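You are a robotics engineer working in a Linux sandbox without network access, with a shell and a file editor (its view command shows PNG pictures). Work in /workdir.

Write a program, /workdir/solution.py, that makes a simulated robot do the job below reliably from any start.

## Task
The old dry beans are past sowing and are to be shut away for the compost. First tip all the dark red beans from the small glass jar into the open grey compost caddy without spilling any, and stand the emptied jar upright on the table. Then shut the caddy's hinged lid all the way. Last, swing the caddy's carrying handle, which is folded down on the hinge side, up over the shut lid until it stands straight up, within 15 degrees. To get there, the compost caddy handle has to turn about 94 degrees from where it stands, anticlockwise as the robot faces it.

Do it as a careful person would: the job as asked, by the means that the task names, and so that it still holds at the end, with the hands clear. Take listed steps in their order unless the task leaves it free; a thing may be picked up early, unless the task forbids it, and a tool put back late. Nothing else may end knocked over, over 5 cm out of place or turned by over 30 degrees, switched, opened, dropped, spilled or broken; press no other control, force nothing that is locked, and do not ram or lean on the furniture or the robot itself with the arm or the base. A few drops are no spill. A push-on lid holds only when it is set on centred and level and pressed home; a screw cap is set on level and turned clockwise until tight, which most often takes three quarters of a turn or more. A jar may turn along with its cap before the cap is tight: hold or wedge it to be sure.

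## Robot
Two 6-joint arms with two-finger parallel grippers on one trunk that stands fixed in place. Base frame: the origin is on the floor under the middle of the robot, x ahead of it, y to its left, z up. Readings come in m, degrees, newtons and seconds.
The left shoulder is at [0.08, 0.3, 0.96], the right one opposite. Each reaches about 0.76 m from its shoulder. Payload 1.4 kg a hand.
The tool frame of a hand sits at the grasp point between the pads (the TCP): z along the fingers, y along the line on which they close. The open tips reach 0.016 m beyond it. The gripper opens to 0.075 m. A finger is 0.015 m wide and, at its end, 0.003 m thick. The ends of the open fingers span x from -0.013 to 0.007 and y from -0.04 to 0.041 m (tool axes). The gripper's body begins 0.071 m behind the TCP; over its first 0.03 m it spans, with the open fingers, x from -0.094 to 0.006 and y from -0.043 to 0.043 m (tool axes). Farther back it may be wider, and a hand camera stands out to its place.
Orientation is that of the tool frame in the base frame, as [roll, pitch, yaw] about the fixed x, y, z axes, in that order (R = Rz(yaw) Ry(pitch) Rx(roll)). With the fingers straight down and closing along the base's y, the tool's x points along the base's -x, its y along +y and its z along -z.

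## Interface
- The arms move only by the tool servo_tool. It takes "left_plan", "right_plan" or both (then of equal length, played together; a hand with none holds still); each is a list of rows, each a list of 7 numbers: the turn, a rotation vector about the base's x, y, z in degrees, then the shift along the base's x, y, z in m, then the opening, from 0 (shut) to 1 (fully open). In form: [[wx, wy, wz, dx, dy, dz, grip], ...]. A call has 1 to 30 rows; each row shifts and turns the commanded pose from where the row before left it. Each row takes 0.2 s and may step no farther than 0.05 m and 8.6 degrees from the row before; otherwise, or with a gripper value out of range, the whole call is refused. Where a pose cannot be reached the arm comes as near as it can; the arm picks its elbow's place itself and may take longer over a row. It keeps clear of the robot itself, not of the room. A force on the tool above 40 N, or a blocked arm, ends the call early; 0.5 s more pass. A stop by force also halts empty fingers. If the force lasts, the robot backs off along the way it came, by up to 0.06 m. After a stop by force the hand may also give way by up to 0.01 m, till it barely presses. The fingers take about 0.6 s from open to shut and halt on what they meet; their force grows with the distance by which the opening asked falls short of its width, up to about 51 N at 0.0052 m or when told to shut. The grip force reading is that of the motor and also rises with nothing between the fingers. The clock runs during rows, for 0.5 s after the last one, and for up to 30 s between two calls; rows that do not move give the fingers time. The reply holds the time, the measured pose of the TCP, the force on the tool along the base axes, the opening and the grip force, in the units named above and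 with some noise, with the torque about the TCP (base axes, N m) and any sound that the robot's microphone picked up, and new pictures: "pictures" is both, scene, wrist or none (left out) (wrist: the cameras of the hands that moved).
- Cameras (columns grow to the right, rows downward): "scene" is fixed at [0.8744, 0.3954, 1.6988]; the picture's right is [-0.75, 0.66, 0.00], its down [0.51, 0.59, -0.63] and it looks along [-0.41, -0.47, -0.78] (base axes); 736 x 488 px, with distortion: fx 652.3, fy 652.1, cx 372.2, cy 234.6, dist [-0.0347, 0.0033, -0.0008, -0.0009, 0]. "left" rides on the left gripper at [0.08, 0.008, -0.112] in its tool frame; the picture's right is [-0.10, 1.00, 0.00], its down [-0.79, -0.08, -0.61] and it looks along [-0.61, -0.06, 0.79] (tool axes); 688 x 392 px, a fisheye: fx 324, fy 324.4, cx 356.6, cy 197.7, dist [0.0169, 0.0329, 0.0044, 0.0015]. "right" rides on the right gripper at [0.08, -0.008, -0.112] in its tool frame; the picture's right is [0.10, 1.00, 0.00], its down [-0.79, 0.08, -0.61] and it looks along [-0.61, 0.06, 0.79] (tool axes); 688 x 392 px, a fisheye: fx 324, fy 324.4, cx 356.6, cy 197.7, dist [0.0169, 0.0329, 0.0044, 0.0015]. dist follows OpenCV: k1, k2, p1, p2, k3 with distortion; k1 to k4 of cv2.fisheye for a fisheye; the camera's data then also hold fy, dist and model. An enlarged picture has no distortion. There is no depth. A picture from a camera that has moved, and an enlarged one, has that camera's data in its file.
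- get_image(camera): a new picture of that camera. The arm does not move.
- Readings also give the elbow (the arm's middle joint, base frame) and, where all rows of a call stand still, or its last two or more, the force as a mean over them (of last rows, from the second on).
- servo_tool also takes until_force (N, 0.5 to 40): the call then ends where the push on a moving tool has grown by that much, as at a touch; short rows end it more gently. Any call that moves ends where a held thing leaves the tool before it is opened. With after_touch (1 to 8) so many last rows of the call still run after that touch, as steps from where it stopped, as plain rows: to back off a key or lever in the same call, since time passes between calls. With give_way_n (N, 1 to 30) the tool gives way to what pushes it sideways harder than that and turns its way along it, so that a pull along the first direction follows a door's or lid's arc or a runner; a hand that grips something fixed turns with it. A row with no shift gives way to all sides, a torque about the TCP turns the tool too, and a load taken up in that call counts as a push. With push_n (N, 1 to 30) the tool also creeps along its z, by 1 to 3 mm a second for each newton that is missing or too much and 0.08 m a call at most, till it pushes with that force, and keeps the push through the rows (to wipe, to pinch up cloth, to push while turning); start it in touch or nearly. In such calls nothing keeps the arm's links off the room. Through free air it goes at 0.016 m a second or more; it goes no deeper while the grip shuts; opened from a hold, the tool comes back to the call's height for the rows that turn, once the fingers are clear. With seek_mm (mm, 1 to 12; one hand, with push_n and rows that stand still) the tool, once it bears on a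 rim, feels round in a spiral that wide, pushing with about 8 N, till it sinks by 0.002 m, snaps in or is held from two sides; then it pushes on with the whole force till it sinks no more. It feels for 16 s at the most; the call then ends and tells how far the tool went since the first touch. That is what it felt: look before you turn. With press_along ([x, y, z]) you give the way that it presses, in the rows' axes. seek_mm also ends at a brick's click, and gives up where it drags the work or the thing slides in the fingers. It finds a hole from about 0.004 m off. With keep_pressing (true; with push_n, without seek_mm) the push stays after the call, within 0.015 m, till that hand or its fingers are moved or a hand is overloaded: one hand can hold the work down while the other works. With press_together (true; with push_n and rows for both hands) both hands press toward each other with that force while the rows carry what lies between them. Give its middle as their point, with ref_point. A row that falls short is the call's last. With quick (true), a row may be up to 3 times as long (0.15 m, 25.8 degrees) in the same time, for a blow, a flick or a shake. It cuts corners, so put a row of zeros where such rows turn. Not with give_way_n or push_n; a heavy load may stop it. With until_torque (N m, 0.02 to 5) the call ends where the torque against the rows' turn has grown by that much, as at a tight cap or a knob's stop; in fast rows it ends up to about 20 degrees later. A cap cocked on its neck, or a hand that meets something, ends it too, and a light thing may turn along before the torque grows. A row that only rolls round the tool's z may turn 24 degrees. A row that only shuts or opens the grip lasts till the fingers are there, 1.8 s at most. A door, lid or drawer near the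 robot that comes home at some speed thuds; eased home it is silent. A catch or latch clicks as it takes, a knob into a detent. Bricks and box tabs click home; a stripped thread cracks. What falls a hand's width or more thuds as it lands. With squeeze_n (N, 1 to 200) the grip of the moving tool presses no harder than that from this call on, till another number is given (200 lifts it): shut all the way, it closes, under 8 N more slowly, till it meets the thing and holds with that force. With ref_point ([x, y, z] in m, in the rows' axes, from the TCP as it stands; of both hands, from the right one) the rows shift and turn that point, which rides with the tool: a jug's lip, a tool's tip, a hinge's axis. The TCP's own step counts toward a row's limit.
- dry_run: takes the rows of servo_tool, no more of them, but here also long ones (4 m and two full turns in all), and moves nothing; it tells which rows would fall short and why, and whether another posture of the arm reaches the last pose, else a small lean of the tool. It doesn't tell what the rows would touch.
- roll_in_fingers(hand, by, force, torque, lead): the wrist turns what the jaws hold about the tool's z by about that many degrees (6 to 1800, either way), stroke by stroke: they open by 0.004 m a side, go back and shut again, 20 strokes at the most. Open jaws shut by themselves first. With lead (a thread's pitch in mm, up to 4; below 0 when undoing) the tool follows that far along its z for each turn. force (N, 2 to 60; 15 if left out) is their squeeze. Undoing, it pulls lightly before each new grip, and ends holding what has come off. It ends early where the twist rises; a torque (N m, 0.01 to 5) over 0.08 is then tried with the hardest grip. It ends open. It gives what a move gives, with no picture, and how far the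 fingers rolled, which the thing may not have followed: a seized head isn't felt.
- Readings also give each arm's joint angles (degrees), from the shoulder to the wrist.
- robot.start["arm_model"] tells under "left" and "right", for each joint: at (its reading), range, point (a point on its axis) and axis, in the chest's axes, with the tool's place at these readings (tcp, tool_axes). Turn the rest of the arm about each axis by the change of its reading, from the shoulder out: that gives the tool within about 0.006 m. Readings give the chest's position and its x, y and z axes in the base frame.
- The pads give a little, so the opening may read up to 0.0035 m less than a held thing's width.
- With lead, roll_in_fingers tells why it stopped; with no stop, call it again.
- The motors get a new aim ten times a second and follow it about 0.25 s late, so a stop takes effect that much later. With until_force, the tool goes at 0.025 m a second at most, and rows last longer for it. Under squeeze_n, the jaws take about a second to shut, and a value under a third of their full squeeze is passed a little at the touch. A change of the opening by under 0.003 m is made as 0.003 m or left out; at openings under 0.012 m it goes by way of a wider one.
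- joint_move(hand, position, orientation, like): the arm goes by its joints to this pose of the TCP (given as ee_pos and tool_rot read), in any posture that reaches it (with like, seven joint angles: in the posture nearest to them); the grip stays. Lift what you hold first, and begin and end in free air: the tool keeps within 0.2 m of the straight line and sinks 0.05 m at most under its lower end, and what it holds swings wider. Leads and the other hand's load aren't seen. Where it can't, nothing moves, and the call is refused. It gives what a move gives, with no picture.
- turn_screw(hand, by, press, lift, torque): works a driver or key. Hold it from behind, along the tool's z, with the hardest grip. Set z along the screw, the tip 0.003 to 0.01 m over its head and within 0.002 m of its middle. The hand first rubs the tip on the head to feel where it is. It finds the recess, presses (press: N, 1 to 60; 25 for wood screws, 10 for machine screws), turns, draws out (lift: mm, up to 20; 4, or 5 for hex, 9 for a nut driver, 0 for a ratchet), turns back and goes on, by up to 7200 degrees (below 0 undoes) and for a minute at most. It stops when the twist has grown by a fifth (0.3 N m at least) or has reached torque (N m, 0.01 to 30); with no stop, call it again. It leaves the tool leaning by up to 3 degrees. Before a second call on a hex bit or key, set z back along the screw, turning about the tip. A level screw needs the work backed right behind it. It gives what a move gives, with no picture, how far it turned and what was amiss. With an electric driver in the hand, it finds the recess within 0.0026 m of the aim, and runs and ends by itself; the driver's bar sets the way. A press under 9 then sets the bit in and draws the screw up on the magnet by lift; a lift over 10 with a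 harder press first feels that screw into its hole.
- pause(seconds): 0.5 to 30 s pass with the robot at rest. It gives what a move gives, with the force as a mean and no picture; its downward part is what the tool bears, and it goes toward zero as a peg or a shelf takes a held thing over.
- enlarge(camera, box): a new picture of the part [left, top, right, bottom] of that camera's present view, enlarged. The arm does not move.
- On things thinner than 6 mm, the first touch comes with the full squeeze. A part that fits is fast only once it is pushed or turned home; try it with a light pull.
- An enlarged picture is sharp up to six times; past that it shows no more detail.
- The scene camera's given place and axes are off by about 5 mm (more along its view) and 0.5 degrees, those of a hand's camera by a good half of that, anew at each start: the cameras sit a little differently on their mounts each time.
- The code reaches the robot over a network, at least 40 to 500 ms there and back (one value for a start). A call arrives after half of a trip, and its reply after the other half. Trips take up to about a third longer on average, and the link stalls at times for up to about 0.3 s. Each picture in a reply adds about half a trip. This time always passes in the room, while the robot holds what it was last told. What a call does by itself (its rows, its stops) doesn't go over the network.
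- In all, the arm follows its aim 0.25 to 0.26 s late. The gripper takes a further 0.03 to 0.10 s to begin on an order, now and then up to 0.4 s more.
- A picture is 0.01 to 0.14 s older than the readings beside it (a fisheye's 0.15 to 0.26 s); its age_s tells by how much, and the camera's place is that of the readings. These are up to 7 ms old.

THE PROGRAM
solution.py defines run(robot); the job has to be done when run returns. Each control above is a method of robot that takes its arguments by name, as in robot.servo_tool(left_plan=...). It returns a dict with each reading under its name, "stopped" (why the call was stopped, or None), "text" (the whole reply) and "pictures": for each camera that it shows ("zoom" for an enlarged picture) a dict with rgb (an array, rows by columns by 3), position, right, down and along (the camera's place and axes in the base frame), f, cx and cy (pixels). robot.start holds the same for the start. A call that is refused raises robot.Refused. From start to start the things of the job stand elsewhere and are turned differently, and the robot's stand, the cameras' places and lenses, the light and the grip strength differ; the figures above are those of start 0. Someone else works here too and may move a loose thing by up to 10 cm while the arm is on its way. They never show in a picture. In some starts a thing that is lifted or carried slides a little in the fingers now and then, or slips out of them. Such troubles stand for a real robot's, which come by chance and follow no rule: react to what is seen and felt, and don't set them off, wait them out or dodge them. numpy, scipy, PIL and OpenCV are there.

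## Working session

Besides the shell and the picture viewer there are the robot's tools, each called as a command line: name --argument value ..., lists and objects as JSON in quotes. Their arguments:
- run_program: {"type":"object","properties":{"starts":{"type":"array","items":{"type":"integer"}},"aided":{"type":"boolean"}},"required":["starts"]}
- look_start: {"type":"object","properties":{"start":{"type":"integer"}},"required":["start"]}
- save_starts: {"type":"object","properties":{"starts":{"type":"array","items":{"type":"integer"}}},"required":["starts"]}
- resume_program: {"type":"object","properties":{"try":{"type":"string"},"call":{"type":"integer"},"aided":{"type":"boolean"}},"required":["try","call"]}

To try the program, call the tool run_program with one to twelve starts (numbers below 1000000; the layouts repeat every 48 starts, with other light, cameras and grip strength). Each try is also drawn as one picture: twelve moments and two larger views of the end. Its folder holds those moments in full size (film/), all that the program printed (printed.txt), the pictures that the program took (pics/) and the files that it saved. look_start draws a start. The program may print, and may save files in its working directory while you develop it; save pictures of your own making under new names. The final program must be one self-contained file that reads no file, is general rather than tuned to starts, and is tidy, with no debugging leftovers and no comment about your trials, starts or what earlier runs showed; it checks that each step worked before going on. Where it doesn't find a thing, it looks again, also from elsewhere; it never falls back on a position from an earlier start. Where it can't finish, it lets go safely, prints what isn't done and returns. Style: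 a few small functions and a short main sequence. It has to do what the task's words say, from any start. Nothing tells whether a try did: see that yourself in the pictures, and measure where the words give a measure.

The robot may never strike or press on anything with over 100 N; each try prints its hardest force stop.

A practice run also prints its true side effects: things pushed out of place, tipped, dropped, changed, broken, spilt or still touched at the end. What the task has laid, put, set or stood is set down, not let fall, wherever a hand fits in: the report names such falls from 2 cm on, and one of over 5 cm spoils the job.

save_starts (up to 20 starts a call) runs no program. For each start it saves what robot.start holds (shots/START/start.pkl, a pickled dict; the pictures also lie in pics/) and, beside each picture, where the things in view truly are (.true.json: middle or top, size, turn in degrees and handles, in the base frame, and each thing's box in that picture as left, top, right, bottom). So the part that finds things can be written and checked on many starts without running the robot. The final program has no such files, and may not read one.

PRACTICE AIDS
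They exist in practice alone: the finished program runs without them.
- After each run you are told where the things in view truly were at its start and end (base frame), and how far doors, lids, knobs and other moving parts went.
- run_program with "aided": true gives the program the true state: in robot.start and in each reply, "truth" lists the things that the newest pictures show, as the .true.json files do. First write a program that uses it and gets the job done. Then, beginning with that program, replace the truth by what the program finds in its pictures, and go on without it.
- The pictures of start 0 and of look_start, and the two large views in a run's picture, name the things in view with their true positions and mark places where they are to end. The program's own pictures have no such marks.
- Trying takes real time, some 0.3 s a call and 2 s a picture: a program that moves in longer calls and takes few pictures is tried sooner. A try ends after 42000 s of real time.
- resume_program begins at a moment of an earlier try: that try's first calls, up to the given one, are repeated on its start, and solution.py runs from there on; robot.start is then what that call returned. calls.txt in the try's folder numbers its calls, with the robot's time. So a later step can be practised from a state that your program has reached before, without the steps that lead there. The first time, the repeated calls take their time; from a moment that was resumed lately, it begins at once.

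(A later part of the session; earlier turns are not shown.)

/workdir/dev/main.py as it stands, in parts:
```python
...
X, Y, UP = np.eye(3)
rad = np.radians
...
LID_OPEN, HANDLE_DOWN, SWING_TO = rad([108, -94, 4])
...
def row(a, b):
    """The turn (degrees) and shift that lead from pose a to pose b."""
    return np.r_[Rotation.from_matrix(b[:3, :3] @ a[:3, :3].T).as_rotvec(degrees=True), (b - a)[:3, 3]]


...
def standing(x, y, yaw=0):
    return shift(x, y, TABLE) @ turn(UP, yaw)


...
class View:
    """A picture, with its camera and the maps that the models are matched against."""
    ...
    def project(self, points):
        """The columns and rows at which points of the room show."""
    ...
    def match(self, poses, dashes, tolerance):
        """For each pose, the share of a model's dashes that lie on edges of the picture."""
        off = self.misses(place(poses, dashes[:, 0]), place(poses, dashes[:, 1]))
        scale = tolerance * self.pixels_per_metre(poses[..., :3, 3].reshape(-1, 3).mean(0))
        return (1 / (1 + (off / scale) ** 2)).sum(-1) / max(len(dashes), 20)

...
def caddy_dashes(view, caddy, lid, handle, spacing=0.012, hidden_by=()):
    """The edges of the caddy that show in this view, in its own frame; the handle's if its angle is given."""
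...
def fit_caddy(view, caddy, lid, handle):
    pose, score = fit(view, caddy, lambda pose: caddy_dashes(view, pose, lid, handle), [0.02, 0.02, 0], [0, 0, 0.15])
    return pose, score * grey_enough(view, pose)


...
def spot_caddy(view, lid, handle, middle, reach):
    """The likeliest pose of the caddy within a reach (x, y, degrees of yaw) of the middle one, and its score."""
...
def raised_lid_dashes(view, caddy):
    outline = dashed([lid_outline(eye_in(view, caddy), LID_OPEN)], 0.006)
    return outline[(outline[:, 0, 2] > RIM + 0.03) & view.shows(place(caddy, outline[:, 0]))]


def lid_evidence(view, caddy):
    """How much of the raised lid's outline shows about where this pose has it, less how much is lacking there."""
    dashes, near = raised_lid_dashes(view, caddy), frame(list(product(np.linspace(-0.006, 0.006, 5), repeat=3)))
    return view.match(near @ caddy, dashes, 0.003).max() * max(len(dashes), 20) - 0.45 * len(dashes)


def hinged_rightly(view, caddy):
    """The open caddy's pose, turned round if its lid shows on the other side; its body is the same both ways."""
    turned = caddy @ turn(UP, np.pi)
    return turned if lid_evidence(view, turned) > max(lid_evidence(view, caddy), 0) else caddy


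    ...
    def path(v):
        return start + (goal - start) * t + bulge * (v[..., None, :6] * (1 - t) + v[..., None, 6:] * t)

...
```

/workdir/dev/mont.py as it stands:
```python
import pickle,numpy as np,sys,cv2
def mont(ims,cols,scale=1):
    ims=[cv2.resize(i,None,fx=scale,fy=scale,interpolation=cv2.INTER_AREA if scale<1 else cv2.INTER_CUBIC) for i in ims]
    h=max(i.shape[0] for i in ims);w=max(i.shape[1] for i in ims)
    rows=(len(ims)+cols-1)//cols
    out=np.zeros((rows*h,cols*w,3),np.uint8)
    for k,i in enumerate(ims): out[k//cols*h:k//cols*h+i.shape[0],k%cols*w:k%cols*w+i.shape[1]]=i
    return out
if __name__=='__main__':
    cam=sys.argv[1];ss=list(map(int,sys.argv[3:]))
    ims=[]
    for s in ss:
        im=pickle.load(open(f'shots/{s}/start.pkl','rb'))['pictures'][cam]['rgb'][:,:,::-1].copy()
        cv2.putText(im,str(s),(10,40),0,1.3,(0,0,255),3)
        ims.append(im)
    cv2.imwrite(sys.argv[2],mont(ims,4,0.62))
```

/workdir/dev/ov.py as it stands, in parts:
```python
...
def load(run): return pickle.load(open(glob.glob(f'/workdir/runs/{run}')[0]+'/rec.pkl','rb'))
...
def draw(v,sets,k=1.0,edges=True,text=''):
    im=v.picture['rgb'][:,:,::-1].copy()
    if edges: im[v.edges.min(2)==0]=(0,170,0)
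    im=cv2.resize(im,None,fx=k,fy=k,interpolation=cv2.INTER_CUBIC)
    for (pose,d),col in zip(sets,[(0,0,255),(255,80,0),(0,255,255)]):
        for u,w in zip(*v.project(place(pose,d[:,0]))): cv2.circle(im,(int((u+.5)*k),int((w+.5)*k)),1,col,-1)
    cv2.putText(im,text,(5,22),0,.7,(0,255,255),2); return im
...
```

run_program --starts '[1100,1101,1102,1103,1104,1105,1106,1107,1108,1109,1110,1111]'

```text
start 1100: the program ran to its end; ended at 233 s after 90 calls; force stops 0; side effects: none; picture: runs/043_start1100/film.png
truly, at the start (base frame, m): jar of bean seeds middle [0.634, -0.151, 0.783], turned -110.0 degrees; compost caddy middle [0.608, 0.051, 0.834], turned 65.0 degrees; patio table top [0.78, 0.015, 0.74], turned -90.0 degrees; compost caddy lid middle [0.49, 0.106, 1.019], turned to 108.0 degrees (shut 0.0, open 108.0); compost caddy handle middle [0.523, 0.09, 0.893], turned to -94.0 degrees (shut -94.0, open 94.0); green mixing tub middle [0.61, -0.55, 0.776], turned -90.0 degrees; sponge middle [0.58, 0.615, 0.756]; soil scoop middle [0.78, -0.32, 0.761], turned -80.0 degrees
truly, at the end (base frame, m): jar of bean seeds middle [0.636, -0.156, 0.783], turned -111.0 degrees; compost caddy middle [0.608, 0.051, 0.834], turned 65.0 degrees; patio table top [0.78, 0.015, 0.74], turned -90.0 degrees; compost caddy lid middle [0.609, 0.05, 0.935], turned to -0.0 degrees (shut 0.0, open 108.0); compost caddy handle middle [0.608, 0.051, 0.994], turned to -0.6 degrees (shut -94.0, open 94.0)
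truly, parts that move: compost caddy lid turns from 0 (shut) to 108 (open) degrees: 108 at the start, -0 to 108 on the way, -0 at the end; compost caddy handle turns from -94 (shut) to 94 (open) degrees: -94 at the start, -94 to -0.6 on the way, -0.6 at the end; leaf stalk turns from 0 (shut) to 60 (open) degrees: -0 at the start, -0 to -0 on the way, -0 at the end; leaf stalk turns from 0 (shut) to 60 (open) degrees: -0 at the start, -0 to -0 on the way, -0 at the end; leaf stalk turns from 0 (shut) to 60 (open) degrees: 0 at the start, 0 to 0 on the way, 0 at the end

start 1101: the program ran to its end; ended at 246 s after 97 calls; force stops 0; side effects: none; picture: runs/043_start1101/film.png
truly, at the start (base frame, m): jar of bean seeds middle [0.603, -0.203, 0.783], turned -146.0 degrees; compost caddy middle [0.609, 0.027, 0.834], turned 79.0 degrees; patio table top [0.83, -0.035, 0.74], turned -90.0 degrees; compost caddy lid middle [0.481, 0.053, 1.019], turned to 108.0 degrees (shut 0.0, open 108.0); compost caddy handle middle [0.517, 0.046, 0.893], turned to -94.0 degrees (shut -94.0, open 94.0); sponge middle [0.63, 0.565, 0.756]; green mixing tub middle [0.66, -0.6, 0.776], turned -90.0 degrees
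truly, at the end (base frame, m): jar of bean seeds middle [0.61, -0.207, 0.783], turned -151.0 degrees; compost caddy middle [0.609, 0.027, 0.834], turned 79.0 degrees; patio table top [0.83, -0.035, 0.74], turned -90.0 degrees; compost caddy lid middle [0.61, 0.027, 0.935], turned to -0.0 degrees (shut 0.0, open 108.0); compost caddy handle middle [0.609, 0.027, 0.994], turned to -0.1 degrees (shut -94.0, open 94.0)
truly, parts that move: compost caddy lid turns from 0 (shut) to 108 (open) degrees: 108 at the start, -0 to 108 on the way, -0 at the end; compost caddy handle turns from -94 (shut) to 94 (open) degrees: -94 at the start, -94 to -0.1 on the way, -0.1 at the end; leaf stalk turns from 0 (shut) to 60 (open) degrees: -0 at the start, -0 to -0 on the way, -0 at the end

start 1102: the program ran to its end; ended at 241 s after 96 calls; force stops 0; side effects: none; picture: runs/043_start1102/film.png
truly, at the start (base frame, m): jar of bean seeds middle [0.743, -0.107, 0.783], turned 141.0 degrees; compost caddy middle [0.559, -0.016, 0.834], turned 48.0 degrees; patio table top [0.682, 0.138, 0.74], turned -45.0 degrees; compost caddy lid middle [0.461, 0.071, 1.019], turned to 108.0 degrees (shut 0.0, open 108.0); compost caddy handle middle [0.489, 0.047, 0.893], turned to -94.0 degrees (shut -94.0, open 94.0); garden trowel middle [0.612, 0.393, 0.755], turned -37.0 degrees; watering can middle [0.297, 0.566, 0.846], turned 135.0 degrees; sponge middle [0.117, 0.421, 0.756]; leaf stalk middle [0.615, 0.575, 1.02], turned to -0.0 degrees (shut 0.0, open 60.0); elephant ear plant middle [0.743, 0.488, 0.898], turned -45.0 degrees; grey clay pot middle [0.742, 0.488, 0.812], turned -45.0 degrees
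truly, at the end (base frame, m): jar of bean seeds middle [0.692, -0.128, 0.783], turned 138.0 degrees; compost caddy middle [0.56, -0.015, 0.834], turned 49.0 degrees; patio table top [0.682, 0.138, 0.74], turned -45.0 degrees; compost caddy lid middle [0.561, -0.016, 0.935], turned to -0.0 degrees (shut 0.0, open 108.0); compost caddy handle middle [0.557, -0.012, 0.994], turned to -2.6 degrees (shut -94.0, open 94.0); watering can middle [0.297, 0.566, 0.846], turned 135.0 degrees; sponge middle [0.117, 0.421, 0.756]; leaf stalk middle [0.615, 0.575, 1.02], turned to -0.0 degrees (shut 0.0, open 60.0)
truly, parts that move: compost caddy lid turns from 0 (shut) to 108 (open) degrees: 108 at the start, -0 to 108 on the way, -0 at the end; compost caddy handle turns from -94 (shut) to 94 (open) degrees: -94 at the start, -94 to -2.6 on the way, -2.6 at the end; leaf stalk turns from 0 (shut) to 60 (open) degrees: -0 at the start, -0 to -0 on the way, -0 at the end

start 1103: the program ran to its end; ended at 241 s after 100 calls; force stops 0; side effects: none; picture: runs/043_start1103/film.png
truly, at the start (base frame, m): jar of bean seeds middle [0.496, -0.244, 0.783], turned -168.0 degrees; compost caddy middle [0.51, 0.174, 0.834], turned 164.0 degrees; patio table top [0.63, 0.065, 0.74], turned -90.0 degrees; compost caddy lid middle [0.474, 0.049, 1.019], turned to 108.0 degrees (shut 0.0, open 108.0); compost caddy handle middle [0.484, 0.084, 0.893], turned to -94.0 degrees (shut -94.0, open 94.0); green mixing tub middle [0.46, -0.5, 0.776], turned -90.0 degrees; soil scoop middle [0.63, -0.27, 0.761], turned -80.0 degrees; monstera plant label middle [0.72, -0.29, 0.741], turned -86.0 degrees; money tree plant label middle [0.755, -0.29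, 0.741], turned -91.0 degrees; ball of twine middle [0.7, -0.54, 0.768], turned -90.0 degrees; sponge middle [0.43, 0.665, 0.756]; alocasia plant label middle [0.79, -0.29, 0.741], turned -96.0 degrees
truly, at the end (base frame, m): jar of bean seeds middle [0.499, -0.247, 0.783], turned -169.0 degrees; compost caddy middle [0.51, 0.174, 0.834], turned 164.0 degrees; patio table top [0.63, 0.065, 0.74], turned -90.0 degrees; compost caddy lid middle [0.51, 0.175, 0.935], turned to -0.0 degrees (shut 0.0, open 108.0); compost caddy handle middle [0.51, 0.174, 0.994], turned to -0.2 degrees (shut -94.0, open 94.0)
truly, parts that move: compost caddy lid turns from 0 (shut) to 108 (open) degrees: 108 at the start, -0 to 108 on the way, -0 at the end; compost caddy handle turns from -94 (shut) to 94 (open) degrees: -94 at the start, -94 to -0.2 on the way, -0.2 at the end; leaf stalk turns from 0 (shut) to 60 (open) degrees: -0 at the start, -0 to -0 on the way, -0 at the end; leaf stalk turns from 0 (shut) to 60 (open) degrees: 0 at the start, 0 to 0 on the way, 0 at the end; leaf stalk turns from 0 (shut) to 60 (open) degrees: 0 at the start, 0 to 0 on the way, -0 at the end; leaf stalk turns from 0 (shut) to 60 (open) degrees: 0 at the start, 0 to 0 on the way, 0 at the end; leaf stalk turns from 0 (shut) to 60 (open) degrees: 0 at the start, 0 to 0 on the way, 0 at the end; leaf stalk turns from 0 (shut) to 60 (open) degrees: 0 at the start, 0 to 0 on the way, 0 at the end

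start 1104: the program ran to its end; ended at 278 s after 102 calls; force stops 0; side effects: none; picture: runs/043_start1104/film.png
truly, at the start (base frame, m): jar of bean seeds middle [0.759, -0.207, 0.783], turned -17.0 degrees; compost caddy middle [0.521, 0.096, 0.834], turned -178.0 degrees; compost caddy lid middle [0.525, -0.035, 1.019], turned to 108.0 degrees (shut 0.0, open 108.0); compost caddy handle middle [0.524, 0.002, 0.893], turned to -94.0 degrees (shut -94.0, open 94.0); garden trowel middle [0.577, 0.428, 0.755], turned -37.0 degrees; watering can middle [0.262, 0.601, 0.846], turned 135.0 degrees; leaf stalk middle [0.579, 0.61, 1.02], turned to -0.0 degrees (shut 0.0, open 60.0); elephant ear plant middle [0.707, 0.523, 0.898], turned -45.0 degrees; grey clay pot middle [0.707, 0.524, 0.812], turned -45.0 degrees
truly, at the end (base frame, m): jar of bean seeds middle [0.761, -0.206, 0.783], turned -19.0 degrees; compost caddy middle [0.522, 0.096, 0.834], turned -178.0 degrees; compost caddy lid middle [0.522, 0.097, 0.935], turned to -0.0 degrees (shut 0.0, open 108.0); compost caddy handle middle [0.522, 0.101, 0.994], turned to 3.1 degrees (shut -94.0, open 94.0)
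truly, parts that move: compost caddy lid turns from 0 (shut) to 108 (open) degrees: 108 at the start, -0 to 108 on the way, -0 at the end; compost caddy handle turns from -94 (shut) to 94 (open) degrees: -94 at the start, -94 to 3.1 on the way, 3.1 at the end; leaf stalk turns from 0 (shut) to 60 (open) degrees: -0 at the start, -0 to -0 on the way, -0 at the end; leaf stalk turns from 0 (shut) to 60 (open) degrees: 0 at the start, 0 to 0 on the way, 0 at the end; leaf stalk turns from 0 (shut) to 60 (open) degrees: -0 at the start, -0 to -0 on the way, -0 at the end

start 1105: the program ran to its end; ended at 254 s after 96 calls; force stops 0; side effects: none; picture: runs/043_start1105/film.png
truly, at the start (base frame, m): jar of bean seeds middle [0.732, -0.159, 0.783], turned 53.0 degrees; compost caddy middle [0.618, 0.129, 0.834], turned -167.0 degrees; patio table top [0.718, 0.173, 0.74], turned -45.0 degrees; compost caddy lid middle [0.648, 0.002, 1.019], turned to 108.0 degrees (shut 0.0, open 108.0); compost caddy handle middle [0.639, 0.038, 0.893], turned to -94.0 degrees (shut -94.0, open 94.0); garden trowel middle [0.647, 0.428, 0.755], turned -37.0 degrees; sponge middle [0.152, 0.456, 0.756]; watering can middle [0.332, 0.601, 0.846], turned 135.0 degrees; leaf stalk middle [0.65, 0.61, 1.02], turned to -0.0 degrees (shut 0.0, open 60.0); elephant ear plant middle [0.778, 0.523, 0.898], turned -45.0 degrees; grey clay pot middle [0.777, 0.524, 0.812], turned -45.0 degrees
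truly, at the end (base frame, m): jar of bean seeds middle [0.737, -0.157, 0.783], turned 56.0 degrees; compost caddy middle [0.618, 0.129, 0.834], turned -167.0 degrees; patio table top [0.718, 0.173, 0.74], turned -45.0 degrees; compost caddy lid middle [0.618, 0.13, 0.935], turned to -0.0 degrees (shut 0.0, open 108.0); compost caddy handle middle [0.618, 0.129, 0.994], turned to 0.3 degrees (shut -94.0, open 94.0); watering can middle [0.332, 0.601, 0.846], turned 135.0 degrees; sponge middle [0.152, 0.456, 0.756]
truly, parts that move: compost caddy lid turns from 0 (shut) to 108 (open) degrees: 108 at the start, -0 to 108 on the way, -0 at the end; compost caddy handle turns from -94 (shut) to 94 (open) degrees: -94 at the start, -94 to 0.3 on the way, 0.3 at the end; leaf stalk turns from 0 (shut) to 60 (open) degrees: -0 at the start, -0 to -0 on the way, 0 at the end; leaf stalk turns from 0 (shut) to 60 (open) degrees: 0 at the start, 0 to 0 on the way, 0 at the end; leaf stalk turns from 0 (shut) to 60 (open) degrees: -0 at the start, -0 to -0 on the way, -0 at the end; leaf stalk turns from 0 (shut) to 60 (open) degrees: -0 at the start, -0 to -0 on the way, -0 at the end

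start 1106: the program ran to its end; ended at 282 s after 100 calls; force stops 0; side effects: none; picture: runs/043_start1106/film.png
truly, at the start (base frame, m): jar of bean seeds middle [0.767, -0.062, 0.783], turned 50.0 degrees; compost caddy middle [0.587, 0.121, 0.834], turned -138.0 degrees; patio table top [0.718, 0.103, 0.74], turned -45.0 degrees; compost caddy lid middle [0.674, 0.024, 1.019], turned to 108.0 degrees (shut 0.0, open 108.0); compost caddy handle middle [0.65, 0.051, 0.893], turned to -94.0 degrees (shut -94.0, open 94.0); garden trowel middle [0.647, 0.358, 0.755], turned -37.0 degrees; watering can middle [0.332, 0.53, 0.846], turned 135.0 degrees; sponge middle [0.152, 0.385, 0.756]; leaf stalk middle [0.65, 0.54, 1.02], turned to -0.0 degrees (shut 0.0, open 60.0); elephant ear plant middle [0.778, 0.452, 0.898], turned -45.0 degrees; grey clay pot middle [0.777, 0.453, 0.812], turned -45.0 degrees; elephant ear bulb middle [0.443, 0.717, 0.789], turned 115.0 degrees
truly, at the end (base frame, m): jar of bean seeds middle [0.771, -0.065, 0.783], turned 50.0 degrees; compost caddy middle [0.587, 0.121, 0.834], turned -138.0 degrees; patio table top [0.718, 0.103, 0.74], turned -45.0 degrees; compost caddy lid middle [0.587, 0.122, 0.935], turned to -0.0 degrees (shut 0.0, open 108.0); compost caddy handle middle [0.587, 0.122, 0.994], turned to 0.5 degrees (shut -94.0, open 94.0); watering can middle [0.332, 0.53, 0.846], turned 135.0 degrees; sponge middle [0.152, 0.385, 0.756]
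truly, parts that move: compost caddy lid turns from 0 (shut) to 108 (open) degrees: 108 at the start, -0 to 108 on the way, -0 at the end; compost caddy handle turns from -94 (shut) to 94 (open) degrees: -94 at the start, -94 to 0.5 on the way, 0.5 at the end; leaf stalk turns from 0 (shut) to 60 (open) degrees: -0 at the start, -0 to -0 on the way, -0 at the end; leaf stalk turns from 0 (shut) to 60 (open) degrees: -0 at the start, -0 to -0 on the way, -0 at the end; leaf stalk turns from 0 (shut) to 60 (open) degrees: 0 at the start, 0 to 0 on the way, 0 at the end

start 1107: the program ran to its end; ended at 244 s after 96 calls; force stops 0; side effects: none; picture: runs/043_start1107/film.png
truly, at the start (base frame, m): jar of bean seeds middle [0.687, -0.183, 0.783], turned 32.0 degrees; compost caddy middle [0.629, 0.084, 0.834], turned 153.0 degrees; patio table top [0.682, 0.138, 0.74], turned -45.0 degrees; compost caddy lid middle [0.57, -0.033, 1.019], turned to 108.0 degrees (shut 0.0, open 108.0); compost caddy handle middle [0.587, 0.0, 0.893], turned to -94.0 degrees (shut -94.0, open 94.0); garden trowel middle [0.612, 0.393, 0.755], turned -37.0 degrees; watering can middle [0.297, 0.566, 0.846], turned 135.0 degrees; sponge middle [0.117, 0.421, 0.756]; leaf stalk middle [0.615, 0.575, 1.02], turned to -0.0 degrees (shut 0.0, open 60.0); elephant ear plant middle [0.743, 0.488, 0.898], turned -45.0 degrees; grey clay pot middle [0.742, 0.488, 0.812], turned -45.0 degrees
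truly, at the end (base frame, m): jar of bean seeds middle [0.7, -0.182, 0.783], turned 35.0 degrees; compost caddy middle [0.633, 0.083, 0.834], turned 152.0 degrees; patio table top [0.682, 0.138, 0.74], turned -45.0 degrees; compost caddy lid middle [0.633, 0.084, 0.935], turned to -0.0 degrees (shut 0.0, open 108.0); compost caddy handle middle [0.63, 0.079, 0.994], turned to -3.1 degrees (shut -94.0, open 94.0); watering can middle [0.297, 0.566, 0.846], turned 135.0 degrees; sponge middle [0.117, 0.421, 0.756]; leaf stalk middle [0.615, 0.575, 1.02], turned to -0.0 degrees (shut 0.0, open 60.0)
truly, parts that move: compost caddy lid turns from 0 (shut) to 108 (open) degrees: 108 at the start, -0 to 108 on the way, -0 at the end; compost caddy handle turns from -94 (shut) to 94 (open) degrees: -94 at the start, -94 to -3.1 on the way, -3.1 at the end; leaf stalk turns from 0 (shut) to 60 (open) degrees: -0 at the start, -0 to -0 on the way, -0 at the end; leaf stalk turns from 0 (shut) to 60 (open) degrees: -0 at the start, -0 to -0 on the way, -0 at the end; leaf stalk turns from 0 (shut) to 60 (open) degrees: 0 at the start, 0 to 0 on the way, 0 at the end; leaf stalk turns from 0 (shut) to 60 (open) degrees: -0 at the start, -0 to -0 on the way, -0 at the end; leaf stalk turns from 0 (shut) to 60 (open) degrees: 0 at the start, 0 to 0 on the way, 0 at the end

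start 1108: the program ran to its end; ended at 282 s after 133 calls; force stops 0; side effects: none; picture: runs/043_start1108/film.png
truly, at the start (base frame, m): jar of bean seeds middle [0.8, -0.129, 0.783], turned 133.0 degrees; compost caddy middle [0.506, 0.1, 0.834], turned 173.0 degrees; patio table top [0.718, 0.103, 0.74], turned -45.0 degrees; compost caddy lid middle [0.489, -0.029, 1.019], turned to 108.0 degrees (shut 0.0, open 108.0); compost caddy handle middle [0.494, 0.007, 0.893], turned to -94.0 degrees (shut -94.0, open 94.0); garden trowel middle [0.647, 0.358, 0.755], turned -37.0 degrees; watering can middle [0.332, 0.53, 0.846], turned 135.0 degrees; sponge middle [0.152, 0.385, 0.756]; leaf stalk middle [0.65, 0.54, 1.02], turned to -0.0 degrees (shut 0.0, open 60.0); elephant ear plant middle [0.778, 0.452, 0.898], turned -45.0 degrees; grey clay pot middle [0.777, 0.453, 0.812], turned -45.0 degrees; elephant ear bulb middle [0.443, 0.717, 0.789], turned 115.0 degrees
truly, at the end (base frame, m): jar of bean seeds middle [0.745, -0.123, 0.783], turned 134.0 degrees; compost caddy middle [0.506, 0.1, 0.834], turned 173.0 degrees; patio table top [0.718, 0.103, 0.74], turned -45.0 degrees; compost caddy lid middle [0.506, 0.101, 0.935], turned to -0.0 degrees (shut 0.0, open 108.0); compost caddy handle middle [0.505, 0.093, 0.994], turned to -4.4 degrees (shut -94.0, open 94.0); watering can middle [0.332, 0.53, 0.846], turned 135.0 degrees; sponge middle [0.152, 0.385, 0.756]
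truly, parts that move: compost caddy lid turns from 0 (shut) to 108 (open) degrees: 108 at the start, -0 to 108 on the way, -0 at the end; compost caddy handle turns from -94 (shut) to 94 (open) degrees: -94 at the start, -94 to 8.9 on the way, -4.4 at the end; leaf stalk turns from 0 (shut) to 60 (open) degrees: -0 at the start, -0 to -0 on the way, -0 at the end

start 1109: the program ran to its end; ended at 289 s after 140 calls; force stops 0; side effects: none; picture: runs/043_start1109/film.png
truly, at the start (base frame, m): jar of bean seeds middle [0.665, -0.083, 0.783], turned 155.0 degrees; compost caddy middle [0.458, 0.184, 0.834], turned 35.0 degrees; patio table top [0.647, 0.173, 0.74], turned -45.0 degrees; compost caddy lid middle [0.384, 0.292, 1.019], turned to 108.0 degrees (shut 0.0, open 108.0); compost caddy handle middle [0.405, 0.262, 0.893], turned to -94.0 degrees (shut -94.0, open 94.0); sponge middle [0.081, 0.456, 0.756]; watering can middle [0.262, 0.601, 0.846], turned 135.0 degrees; garden trowel middle [0.577, 0.428, 0.755], turned -37.0 degrees; leaf stalk middle [0.579, 0.61, 1.02], turned to -0.0 degrees (shut 0.0, open 60.0); elephant ear bulb middle [0.373, 0.788, 0.789], turned 115.0 degrees; elephant ear plant middle [0.707, 0.523, 0.898], turned -45.0 degrees; grey clay pot middle [0.707, 0.524, 0.812], turned -45.0 degrees
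truly, at the end (base frame, m): jar of bean seeds middle [0.677, -0.079, 0.783], turned 147.0 degrees; compost caddy middle [0.458, 0.184, 0.834], turned 35.0 degrees; patio table top [0.647, 0.173, 0.74], turned -45.0 degrees; compost caddy lid middle [0.384, 0.292, 1.019], turned to 108.0 degrees (shut 0.0, open 108.0); compost caddy handle middle [0.405, 0.262, 0.893], turned to -94.0 degrees (shut -94.0, open 94.0); watering can middle [0.262, 0.601, 0.846], turned 135.0 degrees; leaf stalk middle [0.579, 0.61, 1.02], turned to -0.0 degrees (shut 0.0, open 60.0); sponge middle [0.081, 0.456, 0.756]
truly, parts that move: compost caddy lid turns from 0 (shut) to 108 (open) degrees: 108 at the start, 108 to 108 on the way, 108 at the end; compost caddy handle turns from -94 (shut) to 94 (open) degrees: -94 at the start, -94 to -94 on the way, -94 at the end; leaf stalk turns from 0 (shut) to 60 (open) degrees: -0 at the start, -0 to -0 on the way, -0 at the end; leaf stalk turns from 0 (shut) to 60 (open) degrees: -0 at the start, -0 to -0 on the way, -0 at the end; leaf stalk turns from 0 (shut) to 60 (open) degrees: -0 at the start, -0 to -0 on the way, -0 at the end
press_lid: the lid's catch hasn't clicked
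press_lid: the lid's catch hasn't clicked
press_lid: the lid's catch hasn't clicked
press_lid: the lid's catch hasn't clicked
press_lid: the lid's catch hasn't clicked
press_lid: the lid's catch hasn't clicked
Not done: pressing the lid shut; standing the handle straight up

start 1110: the program ran to its end; ended at 269 s after 123 calls; force stops 0; side effects: none; picture: runs/043_start1110/film.png
truly, at the start (base frame, m): jar of bean seeds middle [0.791, -0.144, 0.783], turned 50.0 degrees; compost caddy middle [0.497, 0.105, 0.834], turned 59.0 degrees; patio table top [0.682, 0.138, 0.74], turned -45.0 degrees; compost caddy lid middle [0.385, 0.171, 1.019], turned to 108.0 degrees (shut 0.0, open 108.0); compost caddy handle middle [0.417, 0.153, 0.893], turned to -94.0 degrees (shut -94.0, open 94.0); garden trowel middle [0.612, 0.393, 0.755], turned -37.0 degrees; elephant ear plant middle [0.743, 0.488, 0.898], turned -45.0 degrees; grey clay pot middle [0.742, 0.488, 0.812], turned -45.0 degrees; leaf stalk middle [0.615, 0.575, 1.02], turned to -0.0 degrees (shut 0.0, open 60.0); watering can middle [0.297, 0.566, 0.846], turned 135.0 degrees; glass jar middle [0.89, 0.439, 0.827], turned -45.0 degrees
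truly, at the end (base frame, m): jar of bean seeds middle [0.753, -0.149, 0.783], turned 50.0 degrees; compost caddy middle [0.497, 0.105, 0.834], turned 60.0 degrees; patio table top [0.682, 0.138, 0.74], turned -45.0 degrees; compost caddy lid middle [0.498, 0.105, 0.935], turned to -0.0 degrees (shut 0.0, open 108.0); compost caddy handle middle [0.496, 0.106, 0.994], turned to -0.9 degrees (shut -94.0, open 94.0); watering can middle [0.297, 0.566, 0.846], turned 135.0 degrees; sponge middle [0.117, 0.421, 0.756]; leaf stalk middle [0.615, 0.575, 1.02], turned to -0.0 degrees (shut 0.0, open 60.0)
truly, parts that move: compost caddy lid turns from 0 (shut) to 108 (open) degrees: 108 at the start, -0 to 108 on the way, -0 at the end; compost caddy handle turns from -94 (shut) to 94 (open) degrees: -94 at the start, -94 to -0.9 on the way, -0.9 at the end; leaf stalk turns from 0 (shut) to 60 (open) degrees: -0 at the start, -0 to -0 on the way, -0 at the end; leaf stalk turns from 0 (shut) to 60 (open) degrees: -0 at the start, -0 to -0 on the way, -0 at the end; leaf stalk turns from 0 (shut) to 60 (open) degrees: -0 at the start, -0 to -0 on the way, -0 at the end

start 1111: the program ran to its end; ended at 266 s after 102 calls; force stops 0; side effects: none; picture: runs/043_start1111/film.png
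truly, at the start (base frame, m): jar of bean seeds middle [0.648, -0.176, 0.783], turned 24.0 degrees; compost caddy middle [0.574, 0.006, 0.834], turned -155.0 degrees; compost caddy lid middle [0.63, -0.112, 1.019], turned to 108.0 degrees (shut 0.0, open 108.0); compost caddy handle middle [0.614, -0.079, 0.893], turned to -94.0 degrees (shut -94.0, open 94.0); garden trowel middle [0.612, 0.393, 0.755], turned -37.0 degrees; watering can middle [0.297, 0.566, 0.846], turned 135.0 degrees; sponge middle [0.117, 0.421, 0.756]; leaf stalk middle [0.615, 0.575, 1.02], turned to -0.0 degrees (shut 0.0, open 60.0); elephant ear plant middle [0.743, 0.488, 0.898], turned -45.0 degrees; grey clay pot middle [0.742, 0.488, 0.812], turned -45.0 degrees
truly, at the end (base frame, m): jar of bean seeds middle [0.651, -0.178, 0.783], turned 26.0 degrees; compost caddy middle [0.576, 0.007, 0.834], turned -155.0 degrees; compost caddy lid middle [0.575, 0.008, 0.935], turned to -0.0 degrees (shut 0.0, open 108.0); compost caddy handle middle [0.574, 0.012, 0.994], turned to 3.0 degrees (shut -94.0, open 94.0); watering can middle [0.297, 0.566, 0.846], turned 135.0 degrees; sponge middle [0.117, 0.421, 0.756]; leaf stalk middle [0.615, 0.575, 1.02], turned to -0.0 degrees (shut 0.0, open 60.0)
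truly, parts that move: compost caddy lid turns from 0 (shut) to 108 (open) degrees: 108 at the start, -0 to 108 on the way, -0 at the end; compost caddy handle turns from -94 (shut) to 94 (open) degrees: -94 at the start, -94 to 3 on the way, 3 at the end; leaf stalk turns from 0 (shut) to 60 (open) degrees: -0 at the start, -0 to -0 on the way, -0 at the end; leaf stalk turns from 0 (shut) to 60 (open) degrees: -0 at the start, -0 to -0 on the way, -0 at the end; leaf stalk turns from 0 (shut) to 60 (open) degrees: 0 at the start, 0 to 0 on the way, 0 at the end
```

```bash
cd /workdir/runs/043_start1109; ls pics | grep png | tr '\n' ' '; grep -n "get_image\|enlarge" calls.txt | cut -c1-100 | head -40
```

```text
000_left.png 000_right.png 000_scene.png 009_scene.png 013_scene.png 014_right.png 020_right.png 023_right.png 025_right.png 030_right.png 035_right.png 039_scene.png 040_right.png 054_right.png 067_right.png 068_scene.png 069_scene.png 075_scene.png 087_scene.png 090_scene.png 102_scene.png 105_scene.png 117_scene.png 120_scene.png 132_scene.png 135_scene.png 147_scene.png 150_scene.png 6:6 23.0 s get_image
9:9 31.8 s get_image
10:10 32.9 s get_image
15:15 42.9 s get_image
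17:17 45.8 s get_image
19:19 48.4 s get_image
23:23 53.0 s get_image
27:27 59.5 s get_image
30:30 86.9 s get_image
31:31 88.2 s get_image
40:40 124.3 s get_image
51:51 145.6 s get_image
52:52 146.2 s get_image
53:53 147.3 s get_image
58:58 162.6 s get_image
69:69 178.8 s get_image
72:72 183.2 s get_image
83:83 199.4 s get_image
86:86 203.9 s get_image
97:97 220.4 s get_image
100:100 224.5 s get_image
111:111 241.0 s get_image
114:114 245.4 s get_image
125:125 261.7 s get_image
128:128 266.0 s get_image
```

View /workdir/runs/043_start1109/film.png

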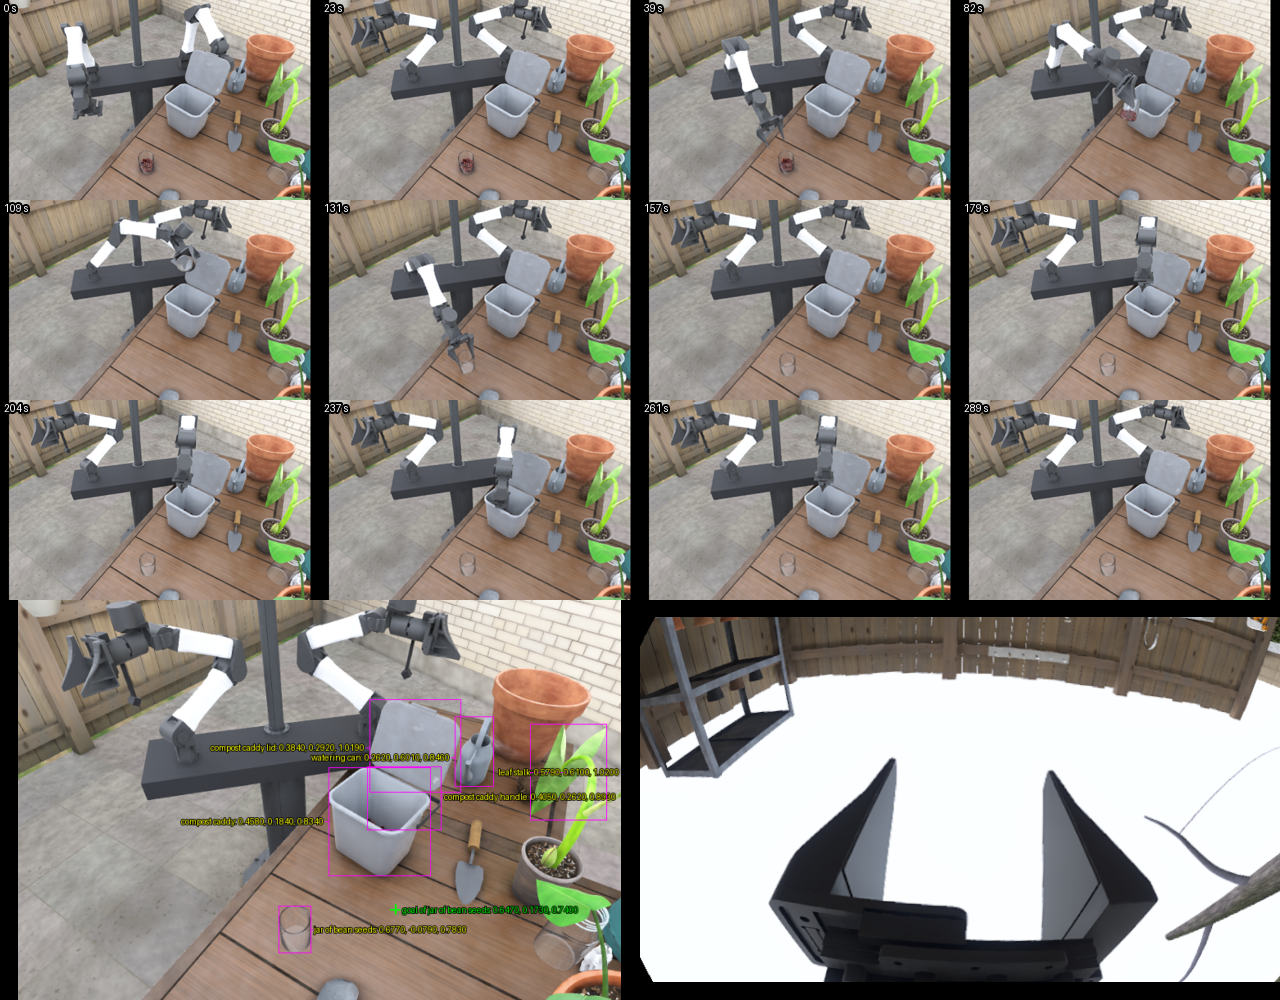

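```bash
cd /workdir/dev; cat ../runs/043_start1109/pics/068_scene.json | head -c 900; echo; cat > pj.py <<'E'
from ov import *
import json
from PIL import Image
def pic(run,name):
    d=glob.glob(f'/workdir/runs/{run}')[0]+'/pics/'+name; j=json.load(open(d+'.json')); return j,np.array(Image.open(d+'.png').convert('RGB'))
E
python - <<'E'
import sys; sys.path.insert(0,'/workdir/dev')
from pj import *
j,rgb=pic('043_start1109','068_scene'); print(j.keys())
E
```

```text
{"position": [1.0937, -0.1294, 1.5435], "right": [0.2532, 0.9674, 0.0], "down": [0.6211, -0.1626, -0.7667], "along": [-0.7417, 0.1942, -0.642], "f": 452.9, "cx": 372.2, "cy": 234.6, "fy": 452.8, "dist": [-0.0347, 0.0033, -0.0008, -0.0009, 0], "model": "radial", "age_s": 0.019}
dict_keys(['position', 'right', 'down', 'along', 'f', 'cx', 'cy', 'fy', 'dist', 'model', 'age_s'])
```

```bash
cd /workdir/dev; cat > vv.py <<'E'
from pj import *
ims=[]
for nm in ('009_scene','068_scene'):
    j,rgb=pic('043_start1109',nm); v=View({**j,'rgb':rgb},[])
    p,sc=spot_caddy(v,LID_OPEN,HANDLE_DOWN,standing(.575,.025),(.28,.43,180)); p=hinged_rightly(v,p); t=standing(.458,.184,rad(125))
    print(nm,row(t,p)*[1,1,1,1e3,1e3,1e3],sc)
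    for k in range(3):
        (pd,down),(pr,raised)=(fit_caddy(v,p,l,HANDLE_DOWN) for l in (0,LID_OPEN))
        print('  ',round(down,2),round(raised,2),round(v.match(pr,raised_lid_dashes(v,pr),.002),2),round(lid_evidence(v,pr),1),len(raised_lid_dashes(v,pr)))
    u,w=(int(c) for c in v.project(t[:3,3]+.2*UP))
    for pose,l in ((pd,0),(pr,LID_OPEN)):
        ims.append(draw(v,[(pose,caddy_dashes(v,pose,l,HANDLE_DOWN))],3)[max(3*w-300,0):3*w+250,3*u-250:3*u+250])
cv2.imwrite('/tmp/v.png',mont(ims,2))
E
python vv.py
```

```text
009_scene [  0.    0.   -2.3 -20.6   5.6   0. ] 0.48569245845564873
   0.54 0.49 0.26 7.9 84
   0.53 0.48 0.27 8.1 84
   0.53 0.48 0.23 6.9 84
068_scene [  0.    0.   -0.2 -18.7   5.5   0. ] 0.48927327417220173
   0.55 0.49 0.2 10.2 84
   0.55 0.49 0.21 10.3 84
   0.55 0.48 0.21 9.7 84
```

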